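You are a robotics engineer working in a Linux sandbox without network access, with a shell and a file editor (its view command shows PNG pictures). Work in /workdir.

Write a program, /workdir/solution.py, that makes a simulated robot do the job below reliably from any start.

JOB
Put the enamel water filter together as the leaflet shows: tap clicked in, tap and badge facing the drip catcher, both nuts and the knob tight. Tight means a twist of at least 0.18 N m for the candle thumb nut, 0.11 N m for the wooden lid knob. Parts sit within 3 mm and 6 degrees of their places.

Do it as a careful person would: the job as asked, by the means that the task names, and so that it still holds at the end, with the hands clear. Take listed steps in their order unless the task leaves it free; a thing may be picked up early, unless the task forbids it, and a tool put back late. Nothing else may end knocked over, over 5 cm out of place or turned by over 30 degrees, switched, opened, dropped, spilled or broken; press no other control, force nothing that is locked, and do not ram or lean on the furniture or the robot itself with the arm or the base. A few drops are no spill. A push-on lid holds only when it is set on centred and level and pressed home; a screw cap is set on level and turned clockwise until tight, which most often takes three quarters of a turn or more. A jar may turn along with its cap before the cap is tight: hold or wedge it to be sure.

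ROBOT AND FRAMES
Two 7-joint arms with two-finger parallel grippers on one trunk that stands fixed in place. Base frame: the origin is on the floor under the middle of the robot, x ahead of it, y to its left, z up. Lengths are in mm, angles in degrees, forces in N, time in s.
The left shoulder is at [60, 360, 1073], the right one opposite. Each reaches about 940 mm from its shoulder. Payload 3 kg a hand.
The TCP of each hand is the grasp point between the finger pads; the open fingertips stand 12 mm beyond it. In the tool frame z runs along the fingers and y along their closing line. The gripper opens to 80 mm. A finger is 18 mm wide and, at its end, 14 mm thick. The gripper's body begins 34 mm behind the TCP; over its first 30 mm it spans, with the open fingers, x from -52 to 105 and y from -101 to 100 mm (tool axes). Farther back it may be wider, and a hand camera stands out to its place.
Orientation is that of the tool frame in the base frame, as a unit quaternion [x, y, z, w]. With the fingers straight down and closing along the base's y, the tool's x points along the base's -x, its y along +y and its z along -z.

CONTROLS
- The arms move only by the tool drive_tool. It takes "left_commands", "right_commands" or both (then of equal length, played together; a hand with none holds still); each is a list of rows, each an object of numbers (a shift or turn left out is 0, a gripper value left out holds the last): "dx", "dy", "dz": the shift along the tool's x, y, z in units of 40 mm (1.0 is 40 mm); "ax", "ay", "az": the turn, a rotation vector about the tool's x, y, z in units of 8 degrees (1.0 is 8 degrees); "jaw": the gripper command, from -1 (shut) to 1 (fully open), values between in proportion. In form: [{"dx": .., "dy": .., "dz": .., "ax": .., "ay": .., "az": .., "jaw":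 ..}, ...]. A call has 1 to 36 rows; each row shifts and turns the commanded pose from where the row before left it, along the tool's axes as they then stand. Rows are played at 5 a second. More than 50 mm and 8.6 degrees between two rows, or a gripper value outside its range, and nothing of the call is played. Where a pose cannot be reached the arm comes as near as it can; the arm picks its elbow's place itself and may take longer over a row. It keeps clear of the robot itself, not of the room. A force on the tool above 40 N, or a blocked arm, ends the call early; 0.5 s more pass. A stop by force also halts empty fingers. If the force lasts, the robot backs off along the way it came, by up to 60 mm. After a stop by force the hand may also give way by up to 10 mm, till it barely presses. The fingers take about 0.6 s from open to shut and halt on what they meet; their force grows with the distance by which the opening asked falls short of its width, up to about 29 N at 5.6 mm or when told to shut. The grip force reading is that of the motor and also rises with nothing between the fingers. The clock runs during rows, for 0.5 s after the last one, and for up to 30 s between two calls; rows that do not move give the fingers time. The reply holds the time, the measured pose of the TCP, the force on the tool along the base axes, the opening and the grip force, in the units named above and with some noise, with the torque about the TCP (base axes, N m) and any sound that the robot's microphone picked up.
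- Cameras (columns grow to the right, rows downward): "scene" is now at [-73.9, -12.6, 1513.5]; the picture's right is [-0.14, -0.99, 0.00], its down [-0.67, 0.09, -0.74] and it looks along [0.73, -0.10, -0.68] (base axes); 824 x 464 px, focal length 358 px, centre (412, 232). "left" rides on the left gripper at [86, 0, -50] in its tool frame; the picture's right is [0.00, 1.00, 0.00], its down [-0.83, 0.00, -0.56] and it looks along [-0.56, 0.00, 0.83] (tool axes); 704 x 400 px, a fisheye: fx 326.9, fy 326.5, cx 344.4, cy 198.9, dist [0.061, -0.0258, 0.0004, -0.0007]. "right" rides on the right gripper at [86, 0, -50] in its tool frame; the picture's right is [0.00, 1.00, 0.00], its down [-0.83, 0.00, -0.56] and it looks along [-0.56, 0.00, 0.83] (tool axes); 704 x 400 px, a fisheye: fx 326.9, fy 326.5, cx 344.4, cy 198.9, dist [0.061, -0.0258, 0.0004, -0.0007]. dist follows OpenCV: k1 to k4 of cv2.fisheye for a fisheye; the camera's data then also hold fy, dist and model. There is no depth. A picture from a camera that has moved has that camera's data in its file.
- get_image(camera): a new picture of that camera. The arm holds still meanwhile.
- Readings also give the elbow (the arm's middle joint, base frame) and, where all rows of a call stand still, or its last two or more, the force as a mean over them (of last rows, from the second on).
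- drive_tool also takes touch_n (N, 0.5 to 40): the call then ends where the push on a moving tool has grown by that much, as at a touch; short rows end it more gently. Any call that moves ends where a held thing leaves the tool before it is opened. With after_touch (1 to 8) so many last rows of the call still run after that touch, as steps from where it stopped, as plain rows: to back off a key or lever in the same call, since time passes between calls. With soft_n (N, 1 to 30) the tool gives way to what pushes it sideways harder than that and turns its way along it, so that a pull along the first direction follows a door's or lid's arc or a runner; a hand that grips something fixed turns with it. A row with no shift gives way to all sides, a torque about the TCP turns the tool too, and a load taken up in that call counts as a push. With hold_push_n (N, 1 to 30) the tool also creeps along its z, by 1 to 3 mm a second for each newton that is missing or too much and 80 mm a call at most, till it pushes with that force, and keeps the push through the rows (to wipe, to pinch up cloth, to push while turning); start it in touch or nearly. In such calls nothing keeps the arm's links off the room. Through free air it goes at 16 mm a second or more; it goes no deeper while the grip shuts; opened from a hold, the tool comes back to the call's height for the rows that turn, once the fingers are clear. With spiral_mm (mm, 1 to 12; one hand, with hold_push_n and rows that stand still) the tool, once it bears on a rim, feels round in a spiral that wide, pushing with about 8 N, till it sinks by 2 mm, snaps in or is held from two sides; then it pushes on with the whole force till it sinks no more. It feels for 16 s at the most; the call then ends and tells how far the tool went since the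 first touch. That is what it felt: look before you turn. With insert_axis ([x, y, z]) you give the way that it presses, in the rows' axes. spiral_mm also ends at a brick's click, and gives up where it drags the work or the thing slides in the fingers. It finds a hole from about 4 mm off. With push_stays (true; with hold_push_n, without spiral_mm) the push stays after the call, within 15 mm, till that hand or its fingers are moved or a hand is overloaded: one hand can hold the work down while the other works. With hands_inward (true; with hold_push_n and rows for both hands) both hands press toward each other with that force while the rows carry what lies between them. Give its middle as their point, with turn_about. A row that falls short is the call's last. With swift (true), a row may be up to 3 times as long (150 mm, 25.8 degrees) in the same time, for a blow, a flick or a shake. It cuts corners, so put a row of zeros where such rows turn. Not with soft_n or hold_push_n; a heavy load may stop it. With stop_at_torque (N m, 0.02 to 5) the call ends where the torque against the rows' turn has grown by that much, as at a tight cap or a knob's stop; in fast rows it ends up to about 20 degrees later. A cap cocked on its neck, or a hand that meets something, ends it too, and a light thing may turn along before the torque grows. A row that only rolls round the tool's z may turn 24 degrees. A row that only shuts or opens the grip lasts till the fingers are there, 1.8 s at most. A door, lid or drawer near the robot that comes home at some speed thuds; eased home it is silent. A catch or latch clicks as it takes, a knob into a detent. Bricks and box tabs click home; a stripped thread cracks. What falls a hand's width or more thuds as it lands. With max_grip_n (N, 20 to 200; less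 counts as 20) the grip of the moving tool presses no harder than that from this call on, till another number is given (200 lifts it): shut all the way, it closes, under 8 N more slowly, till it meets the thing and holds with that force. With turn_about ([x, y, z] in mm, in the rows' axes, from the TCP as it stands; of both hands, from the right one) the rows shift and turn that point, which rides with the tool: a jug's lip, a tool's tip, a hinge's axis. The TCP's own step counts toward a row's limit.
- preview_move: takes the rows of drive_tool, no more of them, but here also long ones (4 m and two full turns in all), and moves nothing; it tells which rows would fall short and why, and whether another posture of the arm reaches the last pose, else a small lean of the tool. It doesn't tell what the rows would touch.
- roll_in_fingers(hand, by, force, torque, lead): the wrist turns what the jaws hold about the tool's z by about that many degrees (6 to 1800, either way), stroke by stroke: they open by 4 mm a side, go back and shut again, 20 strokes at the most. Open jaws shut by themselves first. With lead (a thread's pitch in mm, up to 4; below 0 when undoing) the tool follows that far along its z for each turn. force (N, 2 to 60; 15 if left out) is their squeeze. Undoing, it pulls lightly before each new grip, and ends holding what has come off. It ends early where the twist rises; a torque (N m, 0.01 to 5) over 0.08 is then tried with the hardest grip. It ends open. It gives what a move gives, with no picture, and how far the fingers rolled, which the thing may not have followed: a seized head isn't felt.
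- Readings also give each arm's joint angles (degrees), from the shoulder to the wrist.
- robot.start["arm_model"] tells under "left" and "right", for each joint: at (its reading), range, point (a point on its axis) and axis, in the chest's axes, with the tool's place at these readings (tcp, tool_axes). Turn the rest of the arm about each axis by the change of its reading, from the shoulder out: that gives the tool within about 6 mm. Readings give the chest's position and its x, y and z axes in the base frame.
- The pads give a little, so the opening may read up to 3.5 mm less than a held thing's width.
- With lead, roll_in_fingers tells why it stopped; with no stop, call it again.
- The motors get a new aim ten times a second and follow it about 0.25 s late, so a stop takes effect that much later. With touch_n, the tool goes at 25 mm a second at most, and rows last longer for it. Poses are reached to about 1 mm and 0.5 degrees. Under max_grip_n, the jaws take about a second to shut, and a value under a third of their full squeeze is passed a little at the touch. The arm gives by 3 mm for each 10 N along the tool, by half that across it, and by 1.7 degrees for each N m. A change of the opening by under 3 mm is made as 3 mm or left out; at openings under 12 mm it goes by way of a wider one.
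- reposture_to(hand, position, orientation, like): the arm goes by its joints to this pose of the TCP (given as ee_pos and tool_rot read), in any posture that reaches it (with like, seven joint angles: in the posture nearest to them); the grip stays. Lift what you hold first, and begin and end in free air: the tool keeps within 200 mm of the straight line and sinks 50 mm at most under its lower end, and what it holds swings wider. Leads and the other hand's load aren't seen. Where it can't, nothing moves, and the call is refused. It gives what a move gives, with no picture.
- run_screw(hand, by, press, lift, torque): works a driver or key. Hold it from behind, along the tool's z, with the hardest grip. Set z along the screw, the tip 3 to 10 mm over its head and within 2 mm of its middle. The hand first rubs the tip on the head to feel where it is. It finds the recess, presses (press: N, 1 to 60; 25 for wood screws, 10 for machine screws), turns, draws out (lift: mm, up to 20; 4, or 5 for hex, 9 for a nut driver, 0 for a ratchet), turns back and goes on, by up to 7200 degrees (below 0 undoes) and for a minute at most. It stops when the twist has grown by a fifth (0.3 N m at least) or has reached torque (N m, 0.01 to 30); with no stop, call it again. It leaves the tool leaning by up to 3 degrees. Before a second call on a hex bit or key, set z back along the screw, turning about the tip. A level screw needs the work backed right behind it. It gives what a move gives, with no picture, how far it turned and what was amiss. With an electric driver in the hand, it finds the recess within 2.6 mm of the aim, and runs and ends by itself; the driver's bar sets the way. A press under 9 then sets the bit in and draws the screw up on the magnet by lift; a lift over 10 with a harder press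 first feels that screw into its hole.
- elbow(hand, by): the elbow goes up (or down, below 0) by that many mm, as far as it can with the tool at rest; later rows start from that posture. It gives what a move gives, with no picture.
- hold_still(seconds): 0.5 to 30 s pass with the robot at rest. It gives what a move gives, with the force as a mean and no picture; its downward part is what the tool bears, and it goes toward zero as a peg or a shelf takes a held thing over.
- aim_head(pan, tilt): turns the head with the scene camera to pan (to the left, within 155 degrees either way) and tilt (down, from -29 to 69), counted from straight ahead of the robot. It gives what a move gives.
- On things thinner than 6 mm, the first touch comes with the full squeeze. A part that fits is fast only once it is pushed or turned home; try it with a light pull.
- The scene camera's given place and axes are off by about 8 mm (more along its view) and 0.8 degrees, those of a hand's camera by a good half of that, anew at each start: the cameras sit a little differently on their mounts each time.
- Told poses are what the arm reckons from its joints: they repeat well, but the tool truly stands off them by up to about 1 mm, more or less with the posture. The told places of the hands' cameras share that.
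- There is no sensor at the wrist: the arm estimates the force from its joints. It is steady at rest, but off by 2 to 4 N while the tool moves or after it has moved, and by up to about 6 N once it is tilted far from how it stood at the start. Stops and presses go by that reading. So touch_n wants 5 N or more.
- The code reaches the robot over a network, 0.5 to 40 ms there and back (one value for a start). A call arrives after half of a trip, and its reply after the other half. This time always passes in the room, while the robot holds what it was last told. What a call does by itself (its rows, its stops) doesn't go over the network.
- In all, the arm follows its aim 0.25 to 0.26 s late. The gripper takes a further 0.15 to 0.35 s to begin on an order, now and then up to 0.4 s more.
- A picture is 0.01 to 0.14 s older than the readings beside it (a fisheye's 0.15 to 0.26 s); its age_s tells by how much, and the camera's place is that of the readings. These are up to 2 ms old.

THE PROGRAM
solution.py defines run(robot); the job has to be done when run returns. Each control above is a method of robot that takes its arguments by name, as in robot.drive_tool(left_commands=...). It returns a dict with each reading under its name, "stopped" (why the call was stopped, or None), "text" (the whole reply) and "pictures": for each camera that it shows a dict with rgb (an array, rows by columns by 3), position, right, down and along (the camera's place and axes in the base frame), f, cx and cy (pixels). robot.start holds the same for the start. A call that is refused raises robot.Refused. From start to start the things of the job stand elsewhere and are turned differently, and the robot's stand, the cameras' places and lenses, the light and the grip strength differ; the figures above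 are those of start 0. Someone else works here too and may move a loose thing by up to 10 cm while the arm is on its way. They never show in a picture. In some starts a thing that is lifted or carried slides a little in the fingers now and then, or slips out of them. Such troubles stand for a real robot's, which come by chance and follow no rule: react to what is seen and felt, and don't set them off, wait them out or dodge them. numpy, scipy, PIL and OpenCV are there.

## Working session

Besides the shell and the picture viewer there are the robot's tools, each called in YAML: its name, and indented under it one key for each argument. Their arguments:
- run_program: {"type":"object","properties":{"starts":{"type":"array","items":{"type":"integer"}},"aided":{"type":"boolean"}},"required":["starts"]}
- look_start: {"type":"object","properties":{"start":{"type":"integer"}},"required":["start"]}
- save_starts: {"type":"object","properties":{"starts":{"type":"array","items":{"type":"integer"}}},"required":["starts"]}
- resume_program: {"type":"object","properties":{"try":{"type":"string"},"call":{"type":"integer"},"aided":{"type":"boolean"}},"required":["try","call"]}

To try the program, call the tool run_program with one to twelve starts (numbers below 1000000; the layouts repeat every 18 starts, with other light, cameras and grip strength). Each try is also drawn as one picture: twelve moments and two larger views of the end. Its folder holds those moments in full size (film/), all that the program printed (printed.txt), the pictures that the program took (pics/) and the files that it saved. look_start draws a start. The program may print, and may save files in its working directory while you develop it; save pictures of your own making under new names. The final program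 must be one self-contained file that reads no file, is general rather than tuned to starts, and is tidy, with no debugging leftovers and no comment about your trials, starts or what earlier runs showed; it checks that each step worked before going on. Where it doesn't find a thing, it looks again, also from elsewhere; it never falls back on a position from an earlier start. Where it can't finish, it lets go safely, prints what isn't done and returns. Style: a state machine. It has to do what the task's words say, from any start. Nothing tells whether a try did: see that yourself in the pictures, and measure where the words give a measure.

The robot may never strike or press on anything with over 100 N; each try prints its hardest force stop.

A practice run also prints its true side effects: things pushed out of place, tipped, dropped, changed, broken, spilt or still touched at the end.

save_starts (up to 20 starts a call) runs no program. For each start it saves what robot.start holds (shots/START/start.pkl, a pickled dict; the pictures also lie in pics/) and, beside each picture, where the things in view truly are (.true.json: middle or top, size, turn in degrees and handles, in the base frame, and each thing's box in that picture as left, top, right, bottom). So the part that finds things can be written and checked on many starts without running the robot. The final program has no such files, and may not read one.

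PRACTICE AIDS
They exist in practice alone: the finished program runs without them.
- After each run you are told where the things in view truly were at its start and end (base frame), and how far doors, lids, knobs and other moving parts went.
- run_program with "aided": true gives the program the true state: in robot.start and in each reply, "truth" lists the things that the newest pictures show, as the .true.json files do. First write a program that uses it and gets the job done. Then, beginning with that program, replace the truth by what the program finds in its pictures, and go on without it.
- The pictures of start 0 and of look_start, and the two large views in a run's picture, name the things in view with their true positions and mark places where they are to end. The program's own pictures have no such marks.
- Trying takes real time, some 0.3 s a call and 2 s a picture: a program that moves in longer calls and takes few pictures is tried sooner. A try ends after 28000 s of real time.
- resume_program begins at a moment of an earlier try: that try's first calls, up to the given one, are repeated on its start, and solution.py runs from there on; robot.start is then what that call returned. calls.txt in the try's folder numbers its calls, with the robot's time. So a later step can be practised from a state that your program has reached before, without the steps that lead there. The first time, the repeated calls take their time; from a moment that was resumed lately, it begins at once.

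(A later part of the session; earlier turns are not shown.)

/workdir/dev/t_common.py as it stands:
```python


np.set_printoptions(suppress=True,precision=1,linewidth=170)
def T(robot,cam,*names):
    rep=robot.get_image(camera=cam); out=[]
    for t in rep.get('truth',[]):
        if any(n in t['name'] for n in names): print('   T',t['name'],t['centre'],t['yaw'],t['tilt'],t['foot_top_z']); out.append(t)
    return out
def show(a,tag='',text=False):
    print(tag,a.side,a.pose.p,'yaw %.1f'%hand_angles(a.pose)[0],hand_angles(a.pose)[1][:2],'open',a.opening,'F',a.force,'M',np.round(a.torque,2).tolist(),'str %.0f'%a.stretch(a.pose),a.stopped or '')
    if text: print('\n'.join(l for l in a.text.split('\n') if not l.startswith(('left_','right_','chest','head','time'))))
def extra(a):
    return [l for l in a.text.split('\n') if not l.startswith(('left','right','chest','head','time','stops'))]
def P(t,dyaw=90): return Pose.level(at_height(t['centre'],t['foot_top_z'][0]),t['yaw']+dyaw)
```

```bash
cd /workdir; cat mk.sh; wc -l src/* dev/*.py; cat src/a_geom.py src/b_view.py
```

```text
#!/bin/sh
cat src/a_*.py src/b_*.py src/e_*.py dev/t_common.py "$@" > solution.py
   97 src/a_geom.py
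  299 src/b_view.py
  219 src/c_parts.py
   91 src/d_find.py
   99 src/e_arm.py
   48 dev/ba.py
   63 dev/base.py
   10 dev/e1.py
   27 dev/e2.py
   20 dev/e3.py
   21 dev/e4.py
   34 dev/geo.py
   29 dev/lib.py
   24 dev/m1.py
   26 dev/m2.py
   58 dev/m3.py
   24 dev/m4.py
   62 dev/meas.py
   27 dev/s1.py
   10 dev/sheet.py
   36 dev/t1.py
   17 dev/t10.py
   21 dev/t11.py
   16 dev/t12.py
   12 dev/t13.py
   41 dev/t2.py
   13 dev/t3.py
   31 dev/t4.py
   10 dev/t5.py
   30 dev/t6.py
   11 dev/t7.py
   24 dev/t8.py
    9 dev/t9.py
   14 dev/t_common.py
   10 dev/t_pick.py
   22 dev/zoom.py
 1605 total
"""Puts the enamel water filter together, in the order of its leaflet."""
import contextlib
import functools
import itertools

import cv2
import numpy as np
from scipy import ndimage
from scipy.spatial.transform import Rotation

X, Y, Z = np.eye(3)
TABLE = 730.0


class Setback(Exception):
    """A step did not work out; its text says what was seen or felt."""


# ---------------------------------------------------------------- geometry

def unit(v):
    v = np.asarray(v, float)
    return v / np.maximum(np.linalg.norm(v, axis=-1, keepdims=True), 1e-12)


def dot(a, b):
    return np.sum(a * b, axis=-1)


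def turn(axis, degrees=1.0):
    return Rotation.from_rotvec(np.asarray(axis, float) * degrees, degrees=True).as_matrix()


def wrap(degrees):
    return (degrees + 180.0) % 360.0 - 180.0


def heading(degrees):
    a = np.radians(degrees)
    return np.stack([np.cos(a), np.sin(a), np.zeros_like(a)], axis=-1)


def azimuth(v):
    return np.degrees(np.arctan2(v[1], v[0]))


def flat(v):
    """Length of v's horizontal part."""
    return float(np.hypot(v[0], v[1]))


def at_height(p, z):
    return np.array([p[0], p[1], z], float)


class Pose:
    """A rigid frame: place p and rotation R."""

    def __init__(self, p, R=None):
        self.p = np.array(p, float)
        self.R = np.eye(3) if R is None else np.array(R, float)

    @classmethod
    def level(cls, p, yaw=0.0):
        return cls(p, turn(Z, yaw))

    def __matmul__(self, other):
        return Pose(self(other.p), self.R @ other.R)

    def __call__(self, points):
        return np.asarray(points, float) @ self.R.T + self.p

    def inverse(self):
        return Pose(-self.R.T @ self.p, self.R.T)

    def shifted(self, shift):
        return Pose(self.p + shift, self.R)

    def nudged(self, step, frame=None):
        """Shifted by step[:3] and turned by step[3:] in a frame (by default a level one at p)."""
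        frame = frame or Pose(self.p)
        return frame @ Pose(step[:3], turn(step[3:])) @ frame.inverse() @ self

    def distance_to(self, other):
        return float(np.linalg.norm(self.p - other.p))

    def angle_to(self, other):
        return np.degrees(Rotation.from_matrix(self.R.T @ other.R).magnitude())

    @property
    def yaw(self):
        return azimuth(self.R[:, 0])

    @property
    def tilt(self):
        return np.degrees(np.arccos(np.clip(self.R[2, 2], -1, 1)))


# ---------------------------------------------------------------- pictures

CAMERA_ON_TOOL = np.array([86.0, 0.0, -50.0])
DARK, LIGHT, RED, BLUE, TEAL, WOOD, PALE, ANY = range(8)
CHANNELS = np.array([[-.33, -.33, -.33], [.33, .33, .33], [1, -.5, -.5], [-.7, -.3, 1],
                     [-1, .6, .4], [1, 0, -1], [1, 0, 0], [0, 0, 0]], np.float32)
HUES = {RED: (2, 15, 0.45), WOOD: (25, 14, 0.3), BLUE: (225, 22, 0.35), TEAL: (178, 22, 0.18)}


class Lens:
    """What has been learnt about one hand camera: its mount and its colour cast."""

    def __init__(self):
        self.mount = np.zeros(6)
        self.gains = np.ones(3, np.float32)


class View:
    """One picture of a hand camera, with the tool's pose and opening at that moment."""

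    def __init__(self, picture, lens, tool, opening):
        self.rgb = np.asarray(picture["rgb"], np.float32)
        self.lens, self.tool, self.opening = lens, tool, opening
        u, _, vt = np.linalg.svd(np.array([picture[k] for k in ("right", "down", "along")], float))
        self.told = Pose(picture["position"], (u @ vt).T)
        self.focal = np.array([picture["f"], picture.get("fy", picture["f"])], float)
        self.centre = np.array([picture["cx"], picture["cy"]], float)
        self.dist = np.array(picture["dist"], float)
        self.size = np.array(self.rgb.shape[1::-1])

    def masks(self):
        """How much each pixel looks like each colour, from 0 to 1."""
        hsv = cv2.cvtColor(cv2.GaussianBlur(self.rgb * self.lens.gains, (0, 0), 0.8), cv2.COLOR_RGB2HSV)
        hue, saturation, value = cv2.split(hsv)
        masks = {colour: np.clip((width - np.abs(wrap(hue - middle))) / 4, 0, 1) * (value > 25)
                 * np.clip((saturation - least) / 0.1, 0, 1)
                 for colour, (middle, width, least) in HUES.items()}
        around = cv2.morphologyEx(value, cv2.MORPH_CLOSE, np.ones((25, 25), np.uint8))
        masks[DARK] = np.clip((0.82 - value / (around + 1)) / 0.25, 0, 1) * (saturation < 0.45)
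        masks[PALE] = (saturation < 0.085) & (value > 40)
        return {colour: np.pad(mask[1:-1, 1:-1], 1).astype(np.float32) for colour, mask in masks.items()}

    def balance(self):
        """Sets the lens's gains so that the table comes out grey."""
        patch = np.stack(np.meshgrid(np.arange(560, 950, 8), np.arange(-400, 600, 8), TABLE), -1)[:, :, 0]
        colours = self.sample(self.rgb, self.project(patch))[self.sees(patch)]
        table = np.median(colours[np.ptp(colours, axis=1) < 0.25 * colours.max(1)], 0)
        self.lens.gains = (table.mean() / table).astype(np.float32)

    @property
    def pose(self):
        return self.told @ Pose(self.lens.mount[:3], turn(self.lens.mount[3:]))

    def _stretch(self, angle):
        k, a = self.dist, angle * angle
        return 1 + a * (k[0] + a * (k[1] + a * (k[2] + a * k[3])))

    def project(self, points):
        q = self.pose.inverse()(points)
        r = np.maximum(np.hypot(q[..., 0], q[..., 1]), 1e-9)
        angle = np.minimum(np.arctan2(r, q[..., 2]), 1.5)
        return self.centre + self.focal * q[..., :2] * (angle * self._stretch(angle) / r)[..., None]

    def rays(self, pixels):
        xy = (np.asarray(pixels, float) - self.centre) / self.focal
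        r = angle = np.linalg.norm(xy, axis=-1)
        for _ in range(8):
            angle = r / self._stretch(angle)
        local = np.concatenate([unit(xy) * np.sin(angle)[..., None], np.cos(angle)[..., None]], -1)
        return local @ self.pose.R.T

    def on_plane(self, pixels, z):
        rays, eye = self.rays(pixels), self.pose.p
        return eye + rays * ((z - eye[2]) / np.minimum(rays[..., 2], -1e-3))[..., None]

    def sample(self, image, pixels):
        grid = np.asarray(pixels, np.float32)
        rows = grid.reshape(-1, grid.shape[-2], 2)
        out = cv2.remap(image, rows, None, cv2.INTER_LINEAR, borderMode=cv2.BORDER_REPLICATE)
        return out.reshape(grid.shape[:-1] + image.shape[2:])

    def sees(self, points, screens=()):
        """Which points are in the picture, behind no finger and no cup (foot, radius, height)."""
        points = np.asarray(points, float)
        pixels, eye = self.project(points), self.pose.p
        seen = np.all((pixels > 3) & (pixels < self.size - 4), -1)
        seen &= np.linalg.norm((pixels - self.centre) / self.focal, axis=-1) < 1.08
        to_tool = self.tool.inverse()
        start, span = to_tool(eye), (points - eye) @ self.tool.R
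        span = np.where(np.abs(span) < 1e-9, 1e-9, span)
        half = self.opening / 2
        for side in (1, -1):
            for low, high in (([-10.5, half - 1.5, -9], [10.5, half + 17, 13.5]),
                              ([-13, half + 3, -36], [13, half + 30, -5])):
                ends = (np.array([low, high]) * [1, side, 1] - start) / span[..., None, :]
                enter, leave = ends.min(-2).max(-1), ends.max(-2).min(-1)
                seen &= ~((enter < leave) & (enter < 1) & (leave > 0))
        span = points - eye
        rise = np.where(np.abs(span[..., 2]) < 1e-9, 1e-9, span[..., 2])
        for foot, radius, height in screens:
            off = eye - foot
            a, b = dot(span[..., :2], span[..., :2]) + 1e-9, span[..., :2] @ off[:2]
            root = b * b - a * (off[:2] @ off[:2] - radius ** 2)
            near, far = ((-b + s * np.sqrt(np.maximum(root, 0))) / a for s in (-1, 1))
            floor = -off[2] / rise
            hidden = (near < floor) & (floor < far) & (0 < floor) & (floor < 0.99)
            for share in (near, far):
                hidden |= (np.abs(off[2] + share * rise - height / 2) < height / 2) & (0 < share) & (share < 0.99)
            seen &= ~(hidden & (root > 0))
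        return seen


# ---------------------------------------------------------------- edge models

class Shape:
    """The edges of a part in its own frame.

    An outline lies between two faces and counts where just one of them shows. A mark
    lies on one face. The named colour channel is higher inside the edge than outside.
    """

    def __init__(self):
        self.rows = np.zeros((0, 15))

    def _add(self, points, tangents, first, second, fillet, channel, outline):
        vectors = np.broadcast_arrays(points, unit(tangents), first, second)
        numbers = np.tile([fillet, channel, outline], (len(points), 1))
        self.rows = np.vstack([self.rows, np.hstack(vectors + (numbers,))])
        return self

    @staticmethod
    def _circle(radius, z, count):
        out = heading(np.arange(count) * 360.0 / count)
        return out * radius + Z * z, np.cross(Z, out), out

    def rim(self, radius, z, up, channel, fillet=0.0, count=48):
        """Outline of a cylinder's upper (up=1) or lower (up=-1) end."""
        points, tangents, out = self._circle(radius - fillet, z - up * fillet, count)
        return self._add(points, tangents, up * Z, out, fillet, channel, True)

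    def ring(self, radius, z, outward, channel, fillet=0.0, count=48):
        """A circle seen from above; its outside is outward (1) or inward (-1)."""
        points, tangents, out = self._circle(radius, z, count)
        return self._add(points, tangents, Z, outward * out, fillet, channel, False)

    def band(self, radius, z, outward, channel, count=48):
        """A circle on a cylinder's wall; its outside is above (1) or below (-1)."""
        points, tangents, out = self._circle(radius, z, count)
        return self._add(points, tangents, out, outward * Z, 0.0, channel, False)

    @staticmethod
    def _line(a, b, step):
        a, b = np.array(a, float), np.array(b, float)
        count = max(2, round(np.linalg.norm(b - a) / step))
        return a + np.outer((np.arange(count) + 0.5) / count, b - a), b - a

    def rod(self, a, b, radius, channel, step=3.0):
        """Both flanks of a round bar."""
        points, tangent = self._line(a, b, step)
        for side in (1, -1):
            self._add(points, side * tangent, 0 * Z, 0 * Z, radius, channel, False)
        return self

    def mark(self, a, b, face, outward, channel, step=3.0):
        return self._add(*self._line(a, b, step), face, outward, 0.0, channel, False)

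    def loop(self, points, faces, channel):
        """A closed mark through points that run anticlockwise as seen from the faces' side."""
        tangents = np.roll(points, -1, 0) - np.roll(points, 1, 0)
        return self._add(points, tangents, faces, unit(np.cross(tangents, faces)), 0.0, channel, False)

    def box(self, low, high, channel, fillet=0.0, step=4.0, skip=()):
        """Outline of a box, without the edges of the faces in skip, given as (axis, side)."""
        ends = np.array([np.add(low, fillet), np.subtract(high, fillet)])
        for along, sides in itertools.product(range(3), itertools.product((0, 1), repeat=2)):
            faces = list(zip([k for k in range(3) if k != along], sides))
            if any(face in skip for face in faces):
                continue
            a, b = ends.copy()
            for axis, side in faces:
                a[axis] = b[axis] = ends[side, axis]
            normals = [np.eye(3)[axis] * (2 * side - 1) for axis, side in faces]
            self._add(*self._line(a, b, step), *normals, fillet, channel, True)
        return self

    def join(self, other, pose=Pose([0, 0, 0])):
        rows = other.rows.copy()
        rows[:, :12] = (rows[:, :12].reshape(-1, 3) @ pose.R.T).reshape(-1, 12)
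        rows[:, :3] += pose.p
        self.rows = np.vstack([self.rows, rows])
        return self

    def contour(self, eye):
        """Points, outward normals and channels of the edges as seen from eye (own frame)."""
        points, tangents, first, second = (self.rows[:, k:k + 3] for k in (0, 3, 6, 9))
        fillet, channel, outline = self.rows[:, 12], self.rows[:, 13], self.rows[:, 14] > 0
        sight = unit(eye - points)
        a, b = dot(first, sight), dot(second, sight)
        shown = np.where(outline, a * b < 0, (a > 0.12) | ~first.any(1))
        normals = unit(np.cross(tangents, sight))
        hint = np.where(outline[:, None], first + second, second)
        normals *= np.where(dot(normals, hint) < 0, -1, 1)[:, None]
        across = np.cross(tangents, normals)
        lean = fillet / np.maximum(np.abs(dot(across, eye - points)), fillet + 1e-6)
        across *= np.sign(dot(across, sight))[:, None]
        touch = normals * np.sqrt(1 - lean ** 2)[:, None] + across * lean[:, None]
        points = points + touch * fillet[:, None]
        return points[shown], normals[shown], channel[shown].astype(int)


class Match:
    """The edges of a shape found in one view, each within reach pixels of its model point."""

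    def __init__(self, shape, pose, view, reach, screens=()):
        points, normals, channel = shape.contour(pose.inverse()(view.pose.p))
        seen = view.sees(pose(points), screens)
        points, normals, channel = points[seen], normals[seen], channel[seen]
        self.view, self.expected = view, len(points)
        self.points, self.pixels, self.normals = np.zeros((0, 3)), np.zeros((0, 2)), np.zeros((0, 2))
        if not self.expected:
            return
        pixels = view.project(pose(points))
        along = np.cross(normals @ pose.R.T, unit(pose(points) - view.pose.p))
        tangent = unit(view.project(pose(points) + 0.1 * along) - pixels)
        outward = tangent[:, ::-1] * [1, -1]
        outward *= np.sign(dot(outward, view.project(pose(points + 0.1 * normals)) - pixels))[:, None]
        steps = np.arange(-reach - 2.0, reach + 2.1, 0.5)
        line = pixels[:, None] + steps[None, :, None] * outward[:, None]
        strips = [view.sample(view.rgb, line + s * tangent[:, None]) for s in (-1, 0, 1)]
        colours = np.mean(strips, 0) * view.lens.gains
        fall = -2 * ndimage.gaussian_filter1d(colours, 1.4, axis=1, order=1, mode="nearest")
        strength = np.where((channel == ANY)[:, None], np.linalg.norm(fall, axis=2) / 1.7,
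                            dot(fall, CHANNELS[channel][:, None]))
        score = strength * np.exp(-0.5 * (steps / (reach + 1.0)) ** 2)
        peaks = (strength >= np.roll(strength, 1, 1)) & (strength >= np.roll(strength, -1, 1))
        score[~peaks | (np.abs(steps) > reach)] = 0
        best, each = np.clip(score.argmax(1), 1, len(steps) - 2), np.arange(len(points))
        before, peak, after = (strength[each, best + k] for k in (-1, 0, 1))
        offset = steps[best] + 0.25 * (before - after) / np.minimum(before - 2 * peak + after, -1e-6)
        found = (score.max(1) > 0) & (peak > 1.5 + 0.012 * colours.mean((1, 2)))
        self.points, self.normals = points[found], outward[found]
        self.pixels = (pixels + offset[:, None] * outward)[found]

    def errors(self, pose):
        return dot(self.view.project(pose(self.points)) - self.pixels, self.normals)

    def slopes(self, pose, about):
        """How the errors change as the shape is nudged: shifted, and turned about a point."""
        points = pose(self.points)
        pixels = self.view.project(points[:, None] + 0.01 * np.vstack([np.zeros(3), np.eye(3)]))
        shift = dot(pixels[:, 1:] - pixels[:, :1], self.normals[:, None]) / 0.01
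        return np.hstack([shift, np.radians(np.cross(points - about, shift))])


class Fit:
    """A fitted pose; support is the share of the expected edge points that lie on an edge."""

    def __init__(self, pose, matches):
        self.pose = pose
        self.expected = sum(m.expected for m in matches)
        self.hits = sum(int(np.sum(np.abs(m.errors(pose)) < 1.2)) for m in matches)
        self.support = self.hits / max(self.expected, 1)
        self.merit = self.hits - 0.5 * self.expected

    @property
    def good(self):
        return self.support > 0.6 and self.hits >= 12


def robust_step(slopes, errors, scale, values, spread):
    """One Gauss-Newton step that makes little of errors beyond scale."""
    weighted = slopes / (1 + (errors / scale) ** 2)[:, None]
    prior = 1 / np.asarray(spread, float) ** 2
    return -np.linalg.solve(weighted.T @ slopes + np.diag(prior), weighted.T @ errors + prior * values)


SLIDE = (50, 50, 0, 0, 0, 0)
SLIDE_TURN = (50, 50, 0, 0, 0, 50)


def fit(shape, pose, views, spread=SLIDE, reaches=(10, 5, 2.5, 2), screens=(), frame=None):
    """Moves pose until the shape's edges lie on those of the views.

    spread tells how far each shift (mm) and turn (degrees) in frame is likely to go; 0 holds it.
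    """
    frame = frame or Pose(pose.p)
    free, step, matches = np.flatnonzero(spread), np.zeros(6), []
    for reach in reaches:
        matches = [Match(shape, pose.nudged(step, frame), view, reach, screens) for view in views]
        if sum(len(m.points) for m in matches) < 6:
            break
        for scale in (reach, reach / 2, reach / 4):
            moved = pose.nudged(step, frame)
            slopes = np.vstack([m.slopes(moved, frame(step[:3])) for m in matches])
            slopes = (slopes.reshape(-1, 3) @ frame.R).reshape(-1, 6)[:, free]
            errors = np.concatenate([m.errors(moved) for m in matches])
            step[free] += robust_step(slopes, errors, scale, step[free], np.array(spread)[free])
    return Fit(pose.nudged(step, frame), matches)
```

```bash
cd /workdir; cat src/c_parts.py src/d_find.py src/e_arm.py
```

```text
# ---------------------------------------------------------------- the parts

DOWN = np.diag([-1.0, 1.0, -1.0])
RIM_RADIUS, POT_HEIGHT, ROD_OFFSET, ROD_TOP = 83.6, 120.0, 39.0, 108.0
SEAT, FRAME = np.array([42.8, 0, 66.0]), np.array([-102.7, 0, 14.0])
STEM_HEIGHT, SOCKET_MOUTH = 34.2, 104.4


def hand(p, yaw, lean=(0, 0, 0)):
    """A tool pose with the fingers down, then swung by |lean| degrees toward lean.

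    At yaw 0 the fingers close along the base's y and the camera looks along its x.
    """
    return Pose(p, turn(np.cross(lean, Z)) @ turn(Z, yaw) @ DOWN)


def hand_angles(pose):
    """The yaw and lean of hand() for a tool pose."""
    fingers = pose.R[:, 2]
    lean = unit(at_height(fingers, 0)) * np.degrees(np.arctan2(flat(fingers), -fingers[2]))
    return azimuth((turn(np.cross(Z, lean)) @ pose.R @ DOWN)[:, 0]), lean


def pinch(p, yaw, lean=0.0):
    """A tool pose whose fingers close along a level line."""
    return hand(p, yaw, lean * heading(yaw))


def outside(*excess):
    """Signed distance to a solid, from the excess over each of its bounds."""
    excess = np.stack(excess)
    return np.linalg.norm(np.maximum(excess, 0), axis=0) + np.minimum(excess.max(0), 0)


class Drum:
    """An upright cylinder or tube."""

    def __init__(self, radius, low, high, bore=-1e3, x=0.0, y=0.0):
        self.radius, self.low, self.high, self.bore, self.centre = radius, low, high, bore, [x, y, 0]

    def distance(self, points):
        r, z = np.linalg.norm((points - self.centre)[:, :2], axis=1), points[:, 2]
        return outside(np.maximum(r - self.radius, self.bore - r), np.maximum(self.low - z, z - self.high))

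    def cloud(self):
        ring = heading(np.linspace(0, 360, 8 + int(self.radius / 4), endpoint=False)) * self.radius
        heights = np.linspace(self.low, self.high, 2 + int((self.high - self.low) / 40))
        return np.vstack([ring + self.centre + Z * z for z in heights])


class Block:
    def __init__(self, low, high):
        self.low, self.high = np.array(low, float), np.array(high, float)

    def distance(self, points):
        return outside(*np.maximum(self.low - points, points - self.high).T)

    def cloud(self):
        spans = [np.linspace(a, b, 2 + int((b - a) / 30)) for a, b in zip(self.low, self.high)]
        return np.array(list(itertools.product(*spans)))


def annulus(inner, outer, centre=0.0):
    return lambda x, y: (np.hypot(x - centre, y) >= inner) & (np.hypot(x - centre, y) <= outer)


def oblong(half_x, half_y, hole=(0, 0), centre=0.0):
    return lambda x, y: ((np.abs(x - centre) <= half_x) & (np.abs(y) <= half_y)
                         & ((np.abs(x - centre) >= hole[0]) | (np.abs(y) >= hole[1])))


class Kind:
    """What all parts of one kind share. Its frame has the origin under the part's middle.

    patches (colour, height, weight, region) tell how it looks from afar, at each of yaws; shape
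    holds its edges, solids its bulk and cups (foot, radius, height) what it hides. grips are tool
    poses on it, width what the jaws read there, and mark the edges that tell a pot's yaw.
    """

    def __init__(self, name, shape, solids, patches=(), yaws=(0,), cups=(), grips=(), width=0.0, mark=None):
        self.name, self.shape, self.solids, self.patches = name, shape, solids, patches
        self.yaws, self.cups, self.grips, self.width, self.mark = yaws, cups, grips, width, mark
        self.cloud = np.vstack([solid.cloud() for solid in solids])
        self.radius = np.linalg.norm(self.cloud[:, :2], axis=1).max()
        self.round = len(yaws) == 1
        self.spread = SLIDE if self.round else SLIDE_TURN

    def distance(self, pose, points):
        local = pose.inverse()(points)
        return np.min([solid.distance(local) for solid in self.solids], 0)


def round_grips(height, leans):
    return [pinch(Z * max(height, 13.5 + abs(lean) / 12), yaw, lean)
            for yaw in range(0, 360, 15) for lean in leans]


def puck_kind(name, radius, height, hole, colour, width, grip_height):
    shape = Shape().rim(radius, height, 1, colour, 1.3).rim(radius, 0, -1, colour, 1.3)
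    if hole:
        shape.ring(hole, height, -1, colour, count=12)
    patches = [(colour, height, 1, annulus(hole + 2, radius - 2)), (colour, height / 2, -1, annulus(25, 31))]
    return Kind(name, shape, [Drum(radius, 0, height)], patches, width=width,
                grips=round_grips(grip_height, (0, 20, -20, -35, -50)))


def candle_kind():
    shape = Shape().rim(22.75, 72, 1, BLUE, 1).rim(22.75, 66, -1, BLUE, 1).rim(22.75, 0, -1, BLUE, 1)
    patches = [(BLUE, 72, 1, annulus(12, 21)), (BLUE, 69, -1, annulus(29, 35))]
    return Kind("filter candle", shape.ring(4.75, 72, -1, BLUE, count=12), [Drum(22.75, 0, 72)], patches,
                cups=[(0 * Z, 20, 69)], grips=round_grips(68, (0, 20, -20, 35, -35, -50)), width=42.7)


def pot_kind(name, mark, extras):
    shape = Shape().ring(83.65, 118.15, 1, DARK, 1.87, 60).ring(83.65, 118.15, -1, DARK, 1.87, 60)
    patches = [(DARK, 118, 1.3, annulus(81.5, 85.8)), (DARK, 118, -1, annulus(66, 76))]
    grips = [pinch(heading(side) * RIM_RADIUS + Z * height, side + way, lean)
             for side in range(0, 360, 15) for way in (90, -90)
             for lean, height in ((0, 100), (15, 102), (-15, 102), (30, 109), (-30, 109))]
    solids = [Drum(85.5, 0, POT_HEIGHT, 80), Drum(50, 0, 14)] + extras
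    return Kind(name, shape, solids, patches, cups=[(0 * Z, 81.5, 116)], grips=grips, width=3.8, mark=mark)


def tank_kind():
    socket = Shape().ring(12.9, SOCKET_MOUTH, 1, ANY, count=24).ring(8.8, SOCKET_MOUTH, -1, ANY, count=24)
    socket.rod(Z * 89, Z * 103, 12.9, ANY, step=2)
    mark = Shape().join(socket, Pose(Z * STEM_HEIGHT, turn(Y, -90)))
    return pot_kind("tank", mark, [Block([-SOCKET_MOUTH, -13, 21], [-85, 13, 47])])


def chamber_kind():
    around = np.radians(np.arange(0, 360, 9))
    out = heading(180 + 15.8 * np.cos(around))
    mark = Shape().loop(out * 85.4 + np.outer(67.7 + 11.3 * np.sin(around), Z), out, PALE)
    for y in (ROD_OFFSET, -ROD_OFFSET):
        mark.rod([0, y, 60], [0, y, ROD_TOP - 1], 3.9, ANY, step=4)
    return pot_kind("top chamber", mark, [Drum(4, 0, ROD_TOP, y=y) for y in (ROD_OFFSET, -ROD_OFFSET)])


def lid_kind():
    shape = Shape().ring(85.3, 8.5, 1, DARK, 1.9, 90)
    patches = [(TEAL, 14, 1.1, annulus(30, 80)), (TEAL, 10, -1, annulus(95, 105))]
    solids = [Drum(87, 0, 14), Drum(55, 0, 23), Drum(12, 0, 39), Drum(4, 0, 51)]
    return Kind("lid", shape, solids, patches, cups=[(Z * 9, 84, 3)], width=23.5,
                grips=round_grips(40, (0, 10, 20, -10, -20, -30)))


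def stand_kind():
    shape = Shape().box([-142.5, -100.3, 0], [142.5, 100.3, 14.5], WOOD, 5, step=8, skip=[(0, 1)])
    seat = Shape().rim(97.2, 73.8, 1, WOOD, 1.4, 64).ring(90.5, 73.8, -1, LIGHT, count=48)
    shape.join(seat, Pose(at_height(SEAT, 0)))
    solids = [Block([-142.5, -100, 0], [142.5, 100, 14]), Drum(97.3, 54, 74, 87, x=SEAT[0]),
              Drum(88, 14, 66, x=SEAT[0])]
    for side in (1, -1):
        y, (front, back) = side * 46.8, FRAME[0] + np.array([-26.5, 26.5])
        shape.mark([front, y, 20.5], [back, y, 20.5], Z, -side * Y, LIGHT, step=6)
        for x, inward in ((front, X), (back, -X)):
            shape.mark([x, y, 20.5], [x, side * 15, 20.5], Z, inward, LIGHT, step=6)
    patches = [(WOOD, 14, 0.5, oblong(138, 96)), (WOOD, 72, 0.6, annulus(0, 93, SEAT[0])),
               (WOOD, 7, -1.2, oblong(82, 124, (66, 108), -85))]
    grips = [pinch([-114, 0, 27.5], yaw) for yaw in (0, 180)]
    return Kind("stand", shape, solids, patches, range(-40, 41, 8), [(at_height(SEAT, 55), 95, 16)], grips, 67)


def catcher_kind():
    shape = Shape().box([-24.8, -44.8, 0], [24.8, 44.8, 21.8], DARK, 2.8)
    corners = np.array([[21, 41, 22], [-21, 41, 22], [-21, -41, 22], [21, -41, 22]])
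    for a, b, outward in zip(corners, np.roll(corners, -1, 0), (Y, -X, -Y, X)):
        shape.mark(a, b, Z, outward, LIGHT, step=5)
    patches = [(DARK, 20, 1.6, oblong(25, 45)), (DARK, 11, -1.6, oblong(46, 66, (37, 57)))]
    grips = [pinch([0, y, 25], yaw, lean) for y in (30, 0, -30) for yaw in (90, -90) for lean in (0, 20, -20)]
    return Kind("drip catcher", shape, [Block([-25, -45, 0], [25, 45, 22])], patches, range(0, 180, 15),
                grips=grips, width=49.2)


def tap_kind():
    """The tap's origin lies where the table is under it as it lies on its rest, stem along x."""
    stem = Shape().rod(Z * 13, Z * 26, 6.8, ANY, step=2).rim(6.8, 27.7, 1, ANY, 2, count=16)
    shape = Shape().box([-30, -11, 24], [10.3, 11, 44.4], ANY, 1.5, step=3, skip=[(2, 0)])
    shape.box([-24.5, -5.7, 49], [-16.4, 5.7, 75.1], DARK, 3.2, step=2, skip=[(2, 0)])
    shape.join(stem, Pose(Z * STEM_HEIGHT, turn(Y, 90)))
    patches = [(WOOD, 10, 1.0, oblong(24, 22, centre=-9)), (WOOD, 10, -1, annulus(50, 58, -9)),
               (DARK, 66, 0.5, annulus(0, 5, -20.5))]
    solids = [Block([-30, -12, 9], [11, 12, 45]), Block([-25, -6, 45], [-16, 6, 75]),
              Block([11, -7, 27], [28, 7, 41])]
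    return Kind("tap", shape, solids, patches, range(0, 360, 15), width=23.8,
                grips=[pinch([-12, 0, 42], 0, lean) for lean in (15, 20, 25, 30)])


STAND, CATCHER, TANK, TAP = stand_kind(), catcher_kind(), tank_kind(), tap_kind()
CHAMBER, CANDLE, LID = chamber_kind(), candle_kind(), lid_kind()
SEAL = puck_kind("candle seal", 16, 10, 4.5, RED, 28.6, 13.5)
NUT = puck_kind("thumb nut", 15, 14, 4.15, BLUE, 28.7, 14.5)
KNOB = puck_kind("lid knob", 15.8, 22, 0, WOOD, 31, 17)
REST = Kind("tap rest", Shape(), [Block([-33, -22, 0], [15, 22, 24])])


class Part:
    """One part: where it is (None while lost), and its place on the part that takes it."""

    def __init__(self, kind, base=None, place=None):
        self.kind, self.base, self.place = kind, base, place
        self.pose, self.placed = None, False

    @property
    def shape(self):
        return Shape().join(self.kind.shape).join(self.kind.mark) if self.kind.mark else self.kind.shape

    def distance(self, points):
        return self.kind.distance(self.pose, points)

    def gap(self, kind, pose):
        """The least distance to a part of that kind at that pose."""
        apart = flat(pose.p - self.pose.p) - kind.radius - self.kind.radius
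        if apart > 80:
            return apart
        return min(self.distance(pose(kind.cloud)).min(), kind.distance(pose, self.pose(self.kind.cloud)).min())


# ---------------------------------------------------------------- finding parts

CELL = 3.0
GRID = np.stack(np.meshgrid(np.arange(470, 1110, CELL), np.arange(-780, 850, CELL), TABLE, indexing="ij"), -1)[:, :, 0]


@functools.cache
def stencil(region, yaw):
    """A patch's region, turned by yaw, as a filter that takes the mean over it."""
    x, y = np.meshgrid(*[np.arange(-70, 71) * CELL] * 2, indexing="ij")
    c, s, _ = heading(yaw)
    inside = region(c * x + s * y, c * y - s * x)
    reach = np.abs(np.argwhere(inside) - 70).max()
    return (inside / inside.sum())[70 - reach:71 + reach, 70 - reach:71 + reach].astype(np.float32)


class Overhead:
    """A view's colours as seen from straight above, on level planes over the table."""

    def __init__(self, view):
        self.view, self.masks, self.pixels = view, view.masks(), {}

    def map(self, colour, height):
        if height not in self.pixels:
            self.pixels[height] = self.view.project(GRID + Z * height)
        return self.view.sample(self.masks[colour], self.pixels[height])

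    def guesses(self, kind, count):
        """The poses on the table at which the kind's colour patches suit best."""
        maps = [weight * self.map(colour, height) for colour, height, weight, _ in kind.patches]
        scores = np.array([sum(cv2.filter2D(plane, -1, stencil(patch[3], yaw), borderType=cv2.BORDER_CONSTANT)
                               for plane, patch in zip(maps, kind.patches)) for yaw in kind.yaws])
        for _ in range(count):
            k, i, j = np.unravel_index(scores.argmax(), scores.shape)
            if scores[k, i, j] < 0.35:
                return
            yield Pose.level(GRID[i, j], kind.yaws[k])
            near = int(np.clip(kind.radius / 2, 15, 40) / CELL)
            alike = np.abs(wrap(np.array(kind.yaws) - kind.yaws[k])) < 20
            scores[alike, max(i - near, 0):i + near + 1, max(j - near, 0):j + near + 1] = 0


def find_mark(kind, pose, views, screens):
    """Fits a pot's yaw by its mark. Where none shows, the mark is taken to be on the hidden side."""
    yaws = np.arange(0, 360, 4)
    poses = [Pose.level(pose.p, yaw) for yaw in yaws]
    matches = [[Match(kind.mark, p, view, 4, screens) for view in views] for p in poses]
    merits = np.array([sum(len(m.points) - 0.5 * m.expected for m in each) for each in matches])
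    merits += 0.1 * ndimage.gaussian_filter1d(merits, 8, mode="wrap")
    peaks = np.flatnonzero(merits == ndimage.maximum_filter1d(merits, 5, mode="wrap"))
    fits = [fit(kind.mark, poses[k], views, (1, 1, 0, 0, 0, 5), (5, 3, 2), screens)
            for k in peaks[np.argsort(-merits[peaks])][:5]]
    best = max(fits, key=lambda found: found.merit)
    best.pose = Pose.level(pose.p, best.pose.yaw)
    return best


def calibrate(sightings, screens):
    """Fits the cameras' mounts to sightings (part, view, its pose as found in that view alone).

    Each view may also be off a little by itself, as the told poses of an arm are.
    """
    parts = list({part: None for part, _, _ in sightings})
    views = list({view: None for _, view, _ in sightings})
    lenses = list({view.lens: None for view in views})
    blocks = {item: slice(6 * k, 6 * k + 6) for k, item in enumerate(lenses + parts + views)}
    spread = np.concatenate([[8, 8, 8, 1, 1, 1]] * len(lenses) + [[0.4] * 3 + [0.04] * 3] * len(views))
    spread = np.insert(spread, 6 * len(lenses), np.concatenate([part.kind.spread for part in parts]) + 1e-4)
    origins = {part: part.pose for part in parts} | {view: view.told for view in views}
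    values = np.zeros(len(spread))
    for reach in (None, 3, 2):
        matches = [(part, Match(part.kind.shape, part.pose if reach else pose, view, reach or 2, screens))
                   for part, view, pose in sightings]
        for scale in (1, 0.5, 0.5) if reach else (30, 10, 4, 2, 1):
            rows = []
            for part, match in matches:
                view, row = match.view, np.zeros((len(match.points), len(values)))
                row[:, blocks[part]] = match.slopes(part.pose, part.pose.p)
                row[:, blocks[view]] = -match.slopes(part.pose, view.pose.p)
                row[:, blocks[view.lens]] = (row[:, blocks[view]].reshape(-1, 3) @ view.told.R).reshape(-1, 6)
                rows.append(row)
            errors = np.concatenate([match.errors(part.pose) for part, match in matches])
            values += robust_step(np.vstack(rows), errors, scale, values, spread)
            for lens in lenses:
                lens.mount = values[blocks[lens]].copy()
            for part in parts:
                part.pose = origins[part].nudged(values[blocks[part]])
            for view in views:
                view.told = origins[view].nudged(values[blocks[view]])


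# ---------------------------------------------------------------- arms

SHOULDERS = {"left": np.array([60.0, 360.0, 1073.0]), "right": np.array([60.0, -360.0, 1073.0])}
MID_ROLL = {"left": -45.0, "right": 45.0}
FAST, CARRY, SLOW, CREEP = 230.0, 120.0, 50.0, 15.0


class Arm:
    """One arm: its readings, what it can reach, and its moves in base coordinates."""

    def __init__(self, robot, side):
        self.robot, self.side, self.shoulder = robot, side, SHOULDERS[side]
        self.lens = Lens()
        self.read(robot.start)
        self.aim = self.pose

    def read(self, reply):
        def value(name):
            return np.array(reply[f"{self.side}_{name}"], float)
        self.pose = Pose(value("ee_pos"), Rotation.from_quat(value("tool_rot")).as_matrix())
        self.opening, self.force, self.torque = float(value("opening")), value("ft_force"), value("ft_torque")
        self.stopped, self.text = reply["stopped"], reply["text"]
        return reply

    def bearing(self, point):
        return azimuth(point - self.shoulder)

    def roll(self, pose):
        """How far the wrist's last joint is from the middle of its range, in degrees."""
        return wrap(hand_angles(pose)[0] - self.bearing(pose.p) - MID_ROLL[self.side])

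    def stretch(self, pose):
        """Distance from the shoulder to the wrist; the straight arm spans 719 mm."""
        fingers = pose.R[:, 2]
        span = pose.p - 207 * fingers - self.shoulder
        along = span @ fingers
        return float(np.hypot(along, np.linalg.norm(span - along * fingers) - 88))

    def reaches(self, *poses):
        return all(290 < self.stretch(p) < 706 and abs(self.roll(p)) < 152 for p in poses)

    def between(self, start, end, shares):
        """Poses on the straight way from start to end that keep the wrist within its range."""
        (_, lean0), (_, lean1) = hand_angles(start), hand_angles(end)
        yaw0, yaw1 = (self.bearing(p.p) + MID_ROLL[self.side] + self.roll(p) for p in (start, end))
        return [hand(start.p + s * (end.p - start.p), yaw0 + s * (yaw1 - yaw0), lean0 + s * (lean1 - lean0))
                for s in shares]

    def rows(self, targets, speed):
        rows, last = [], self.aim
        for target in targets:
            way = [last] + self.between(last, target, np.arange(1, 5) / 4)
            swing = sum(a.angle_to(b) for a, b in zip(way, way[1:]))
            count = max(np.linalg.norm(target.p - last.p) / (speed / 5), swing / min(8.0, speed / 20), 1)
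            count = int(np.ceil(count))
            for pose in self.between(last, target, np.arange(1, count + 1) / count):
                step = last.inverse() @ pose
                values = np.r_[step.p / 40, Rotation.from_matrix(step.R).as_rotvec(degrees=True) / 8]
                rows.append(dict(zip(("dx", "dy", "dz", "ax", "ay", "az"), map(float, values))))
                last = pose
        return rows

    def play(self, rows, **options):
        """Plays rows; tells whether they ran to their end."""
        for k in range(0, len(rows), 36):
            self.read(self.robot.drive_tool(**{f"{self.side}_commands": rows[k:k + 36]}, **options))
            if self.stopped:
                self.aim = self.pose
                return False
        return True

    def move(self, *targets, speed=FAST, **options):
        """Goes straight through the targets; tells whether it got to the last."""
        if self.play(self.rows(targets, speed) + [{}], **options):
            self.aim = targets[-1]
            if np.linalg.norm(self.pose.p - self.aim.p) < 12 and self.pose.angle_to(self.aim) < 5:
                return True
            self.aim = self.pose
        return False

    def settle(self, target, within=0.35):
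        """Takes out what is left between the measured pose and a target close by."""
        for _ in range(4):
            miss = target.p - self.pose.p
            if np.linalg.norm(miss) < within and self.pose.angle_to(target) < 0.3:
                break
            self.aim = Pose(target.p - 0.7 * miss, self.pose.R)
            self.move(target, speed=SLOW)
        self.aim = target

    def jaws(self, opening, **options):
        self.play([{"jaw": float(np.clip(opening / 40 - 1, -1, 1))}, {}, {}], **options)
        return self.opening

    def look(self):
        reply = self.robot.get_image(camera=self.side)
        return View(reply["pictures"][self.side], self.lens, self.pose, self.opening)
```

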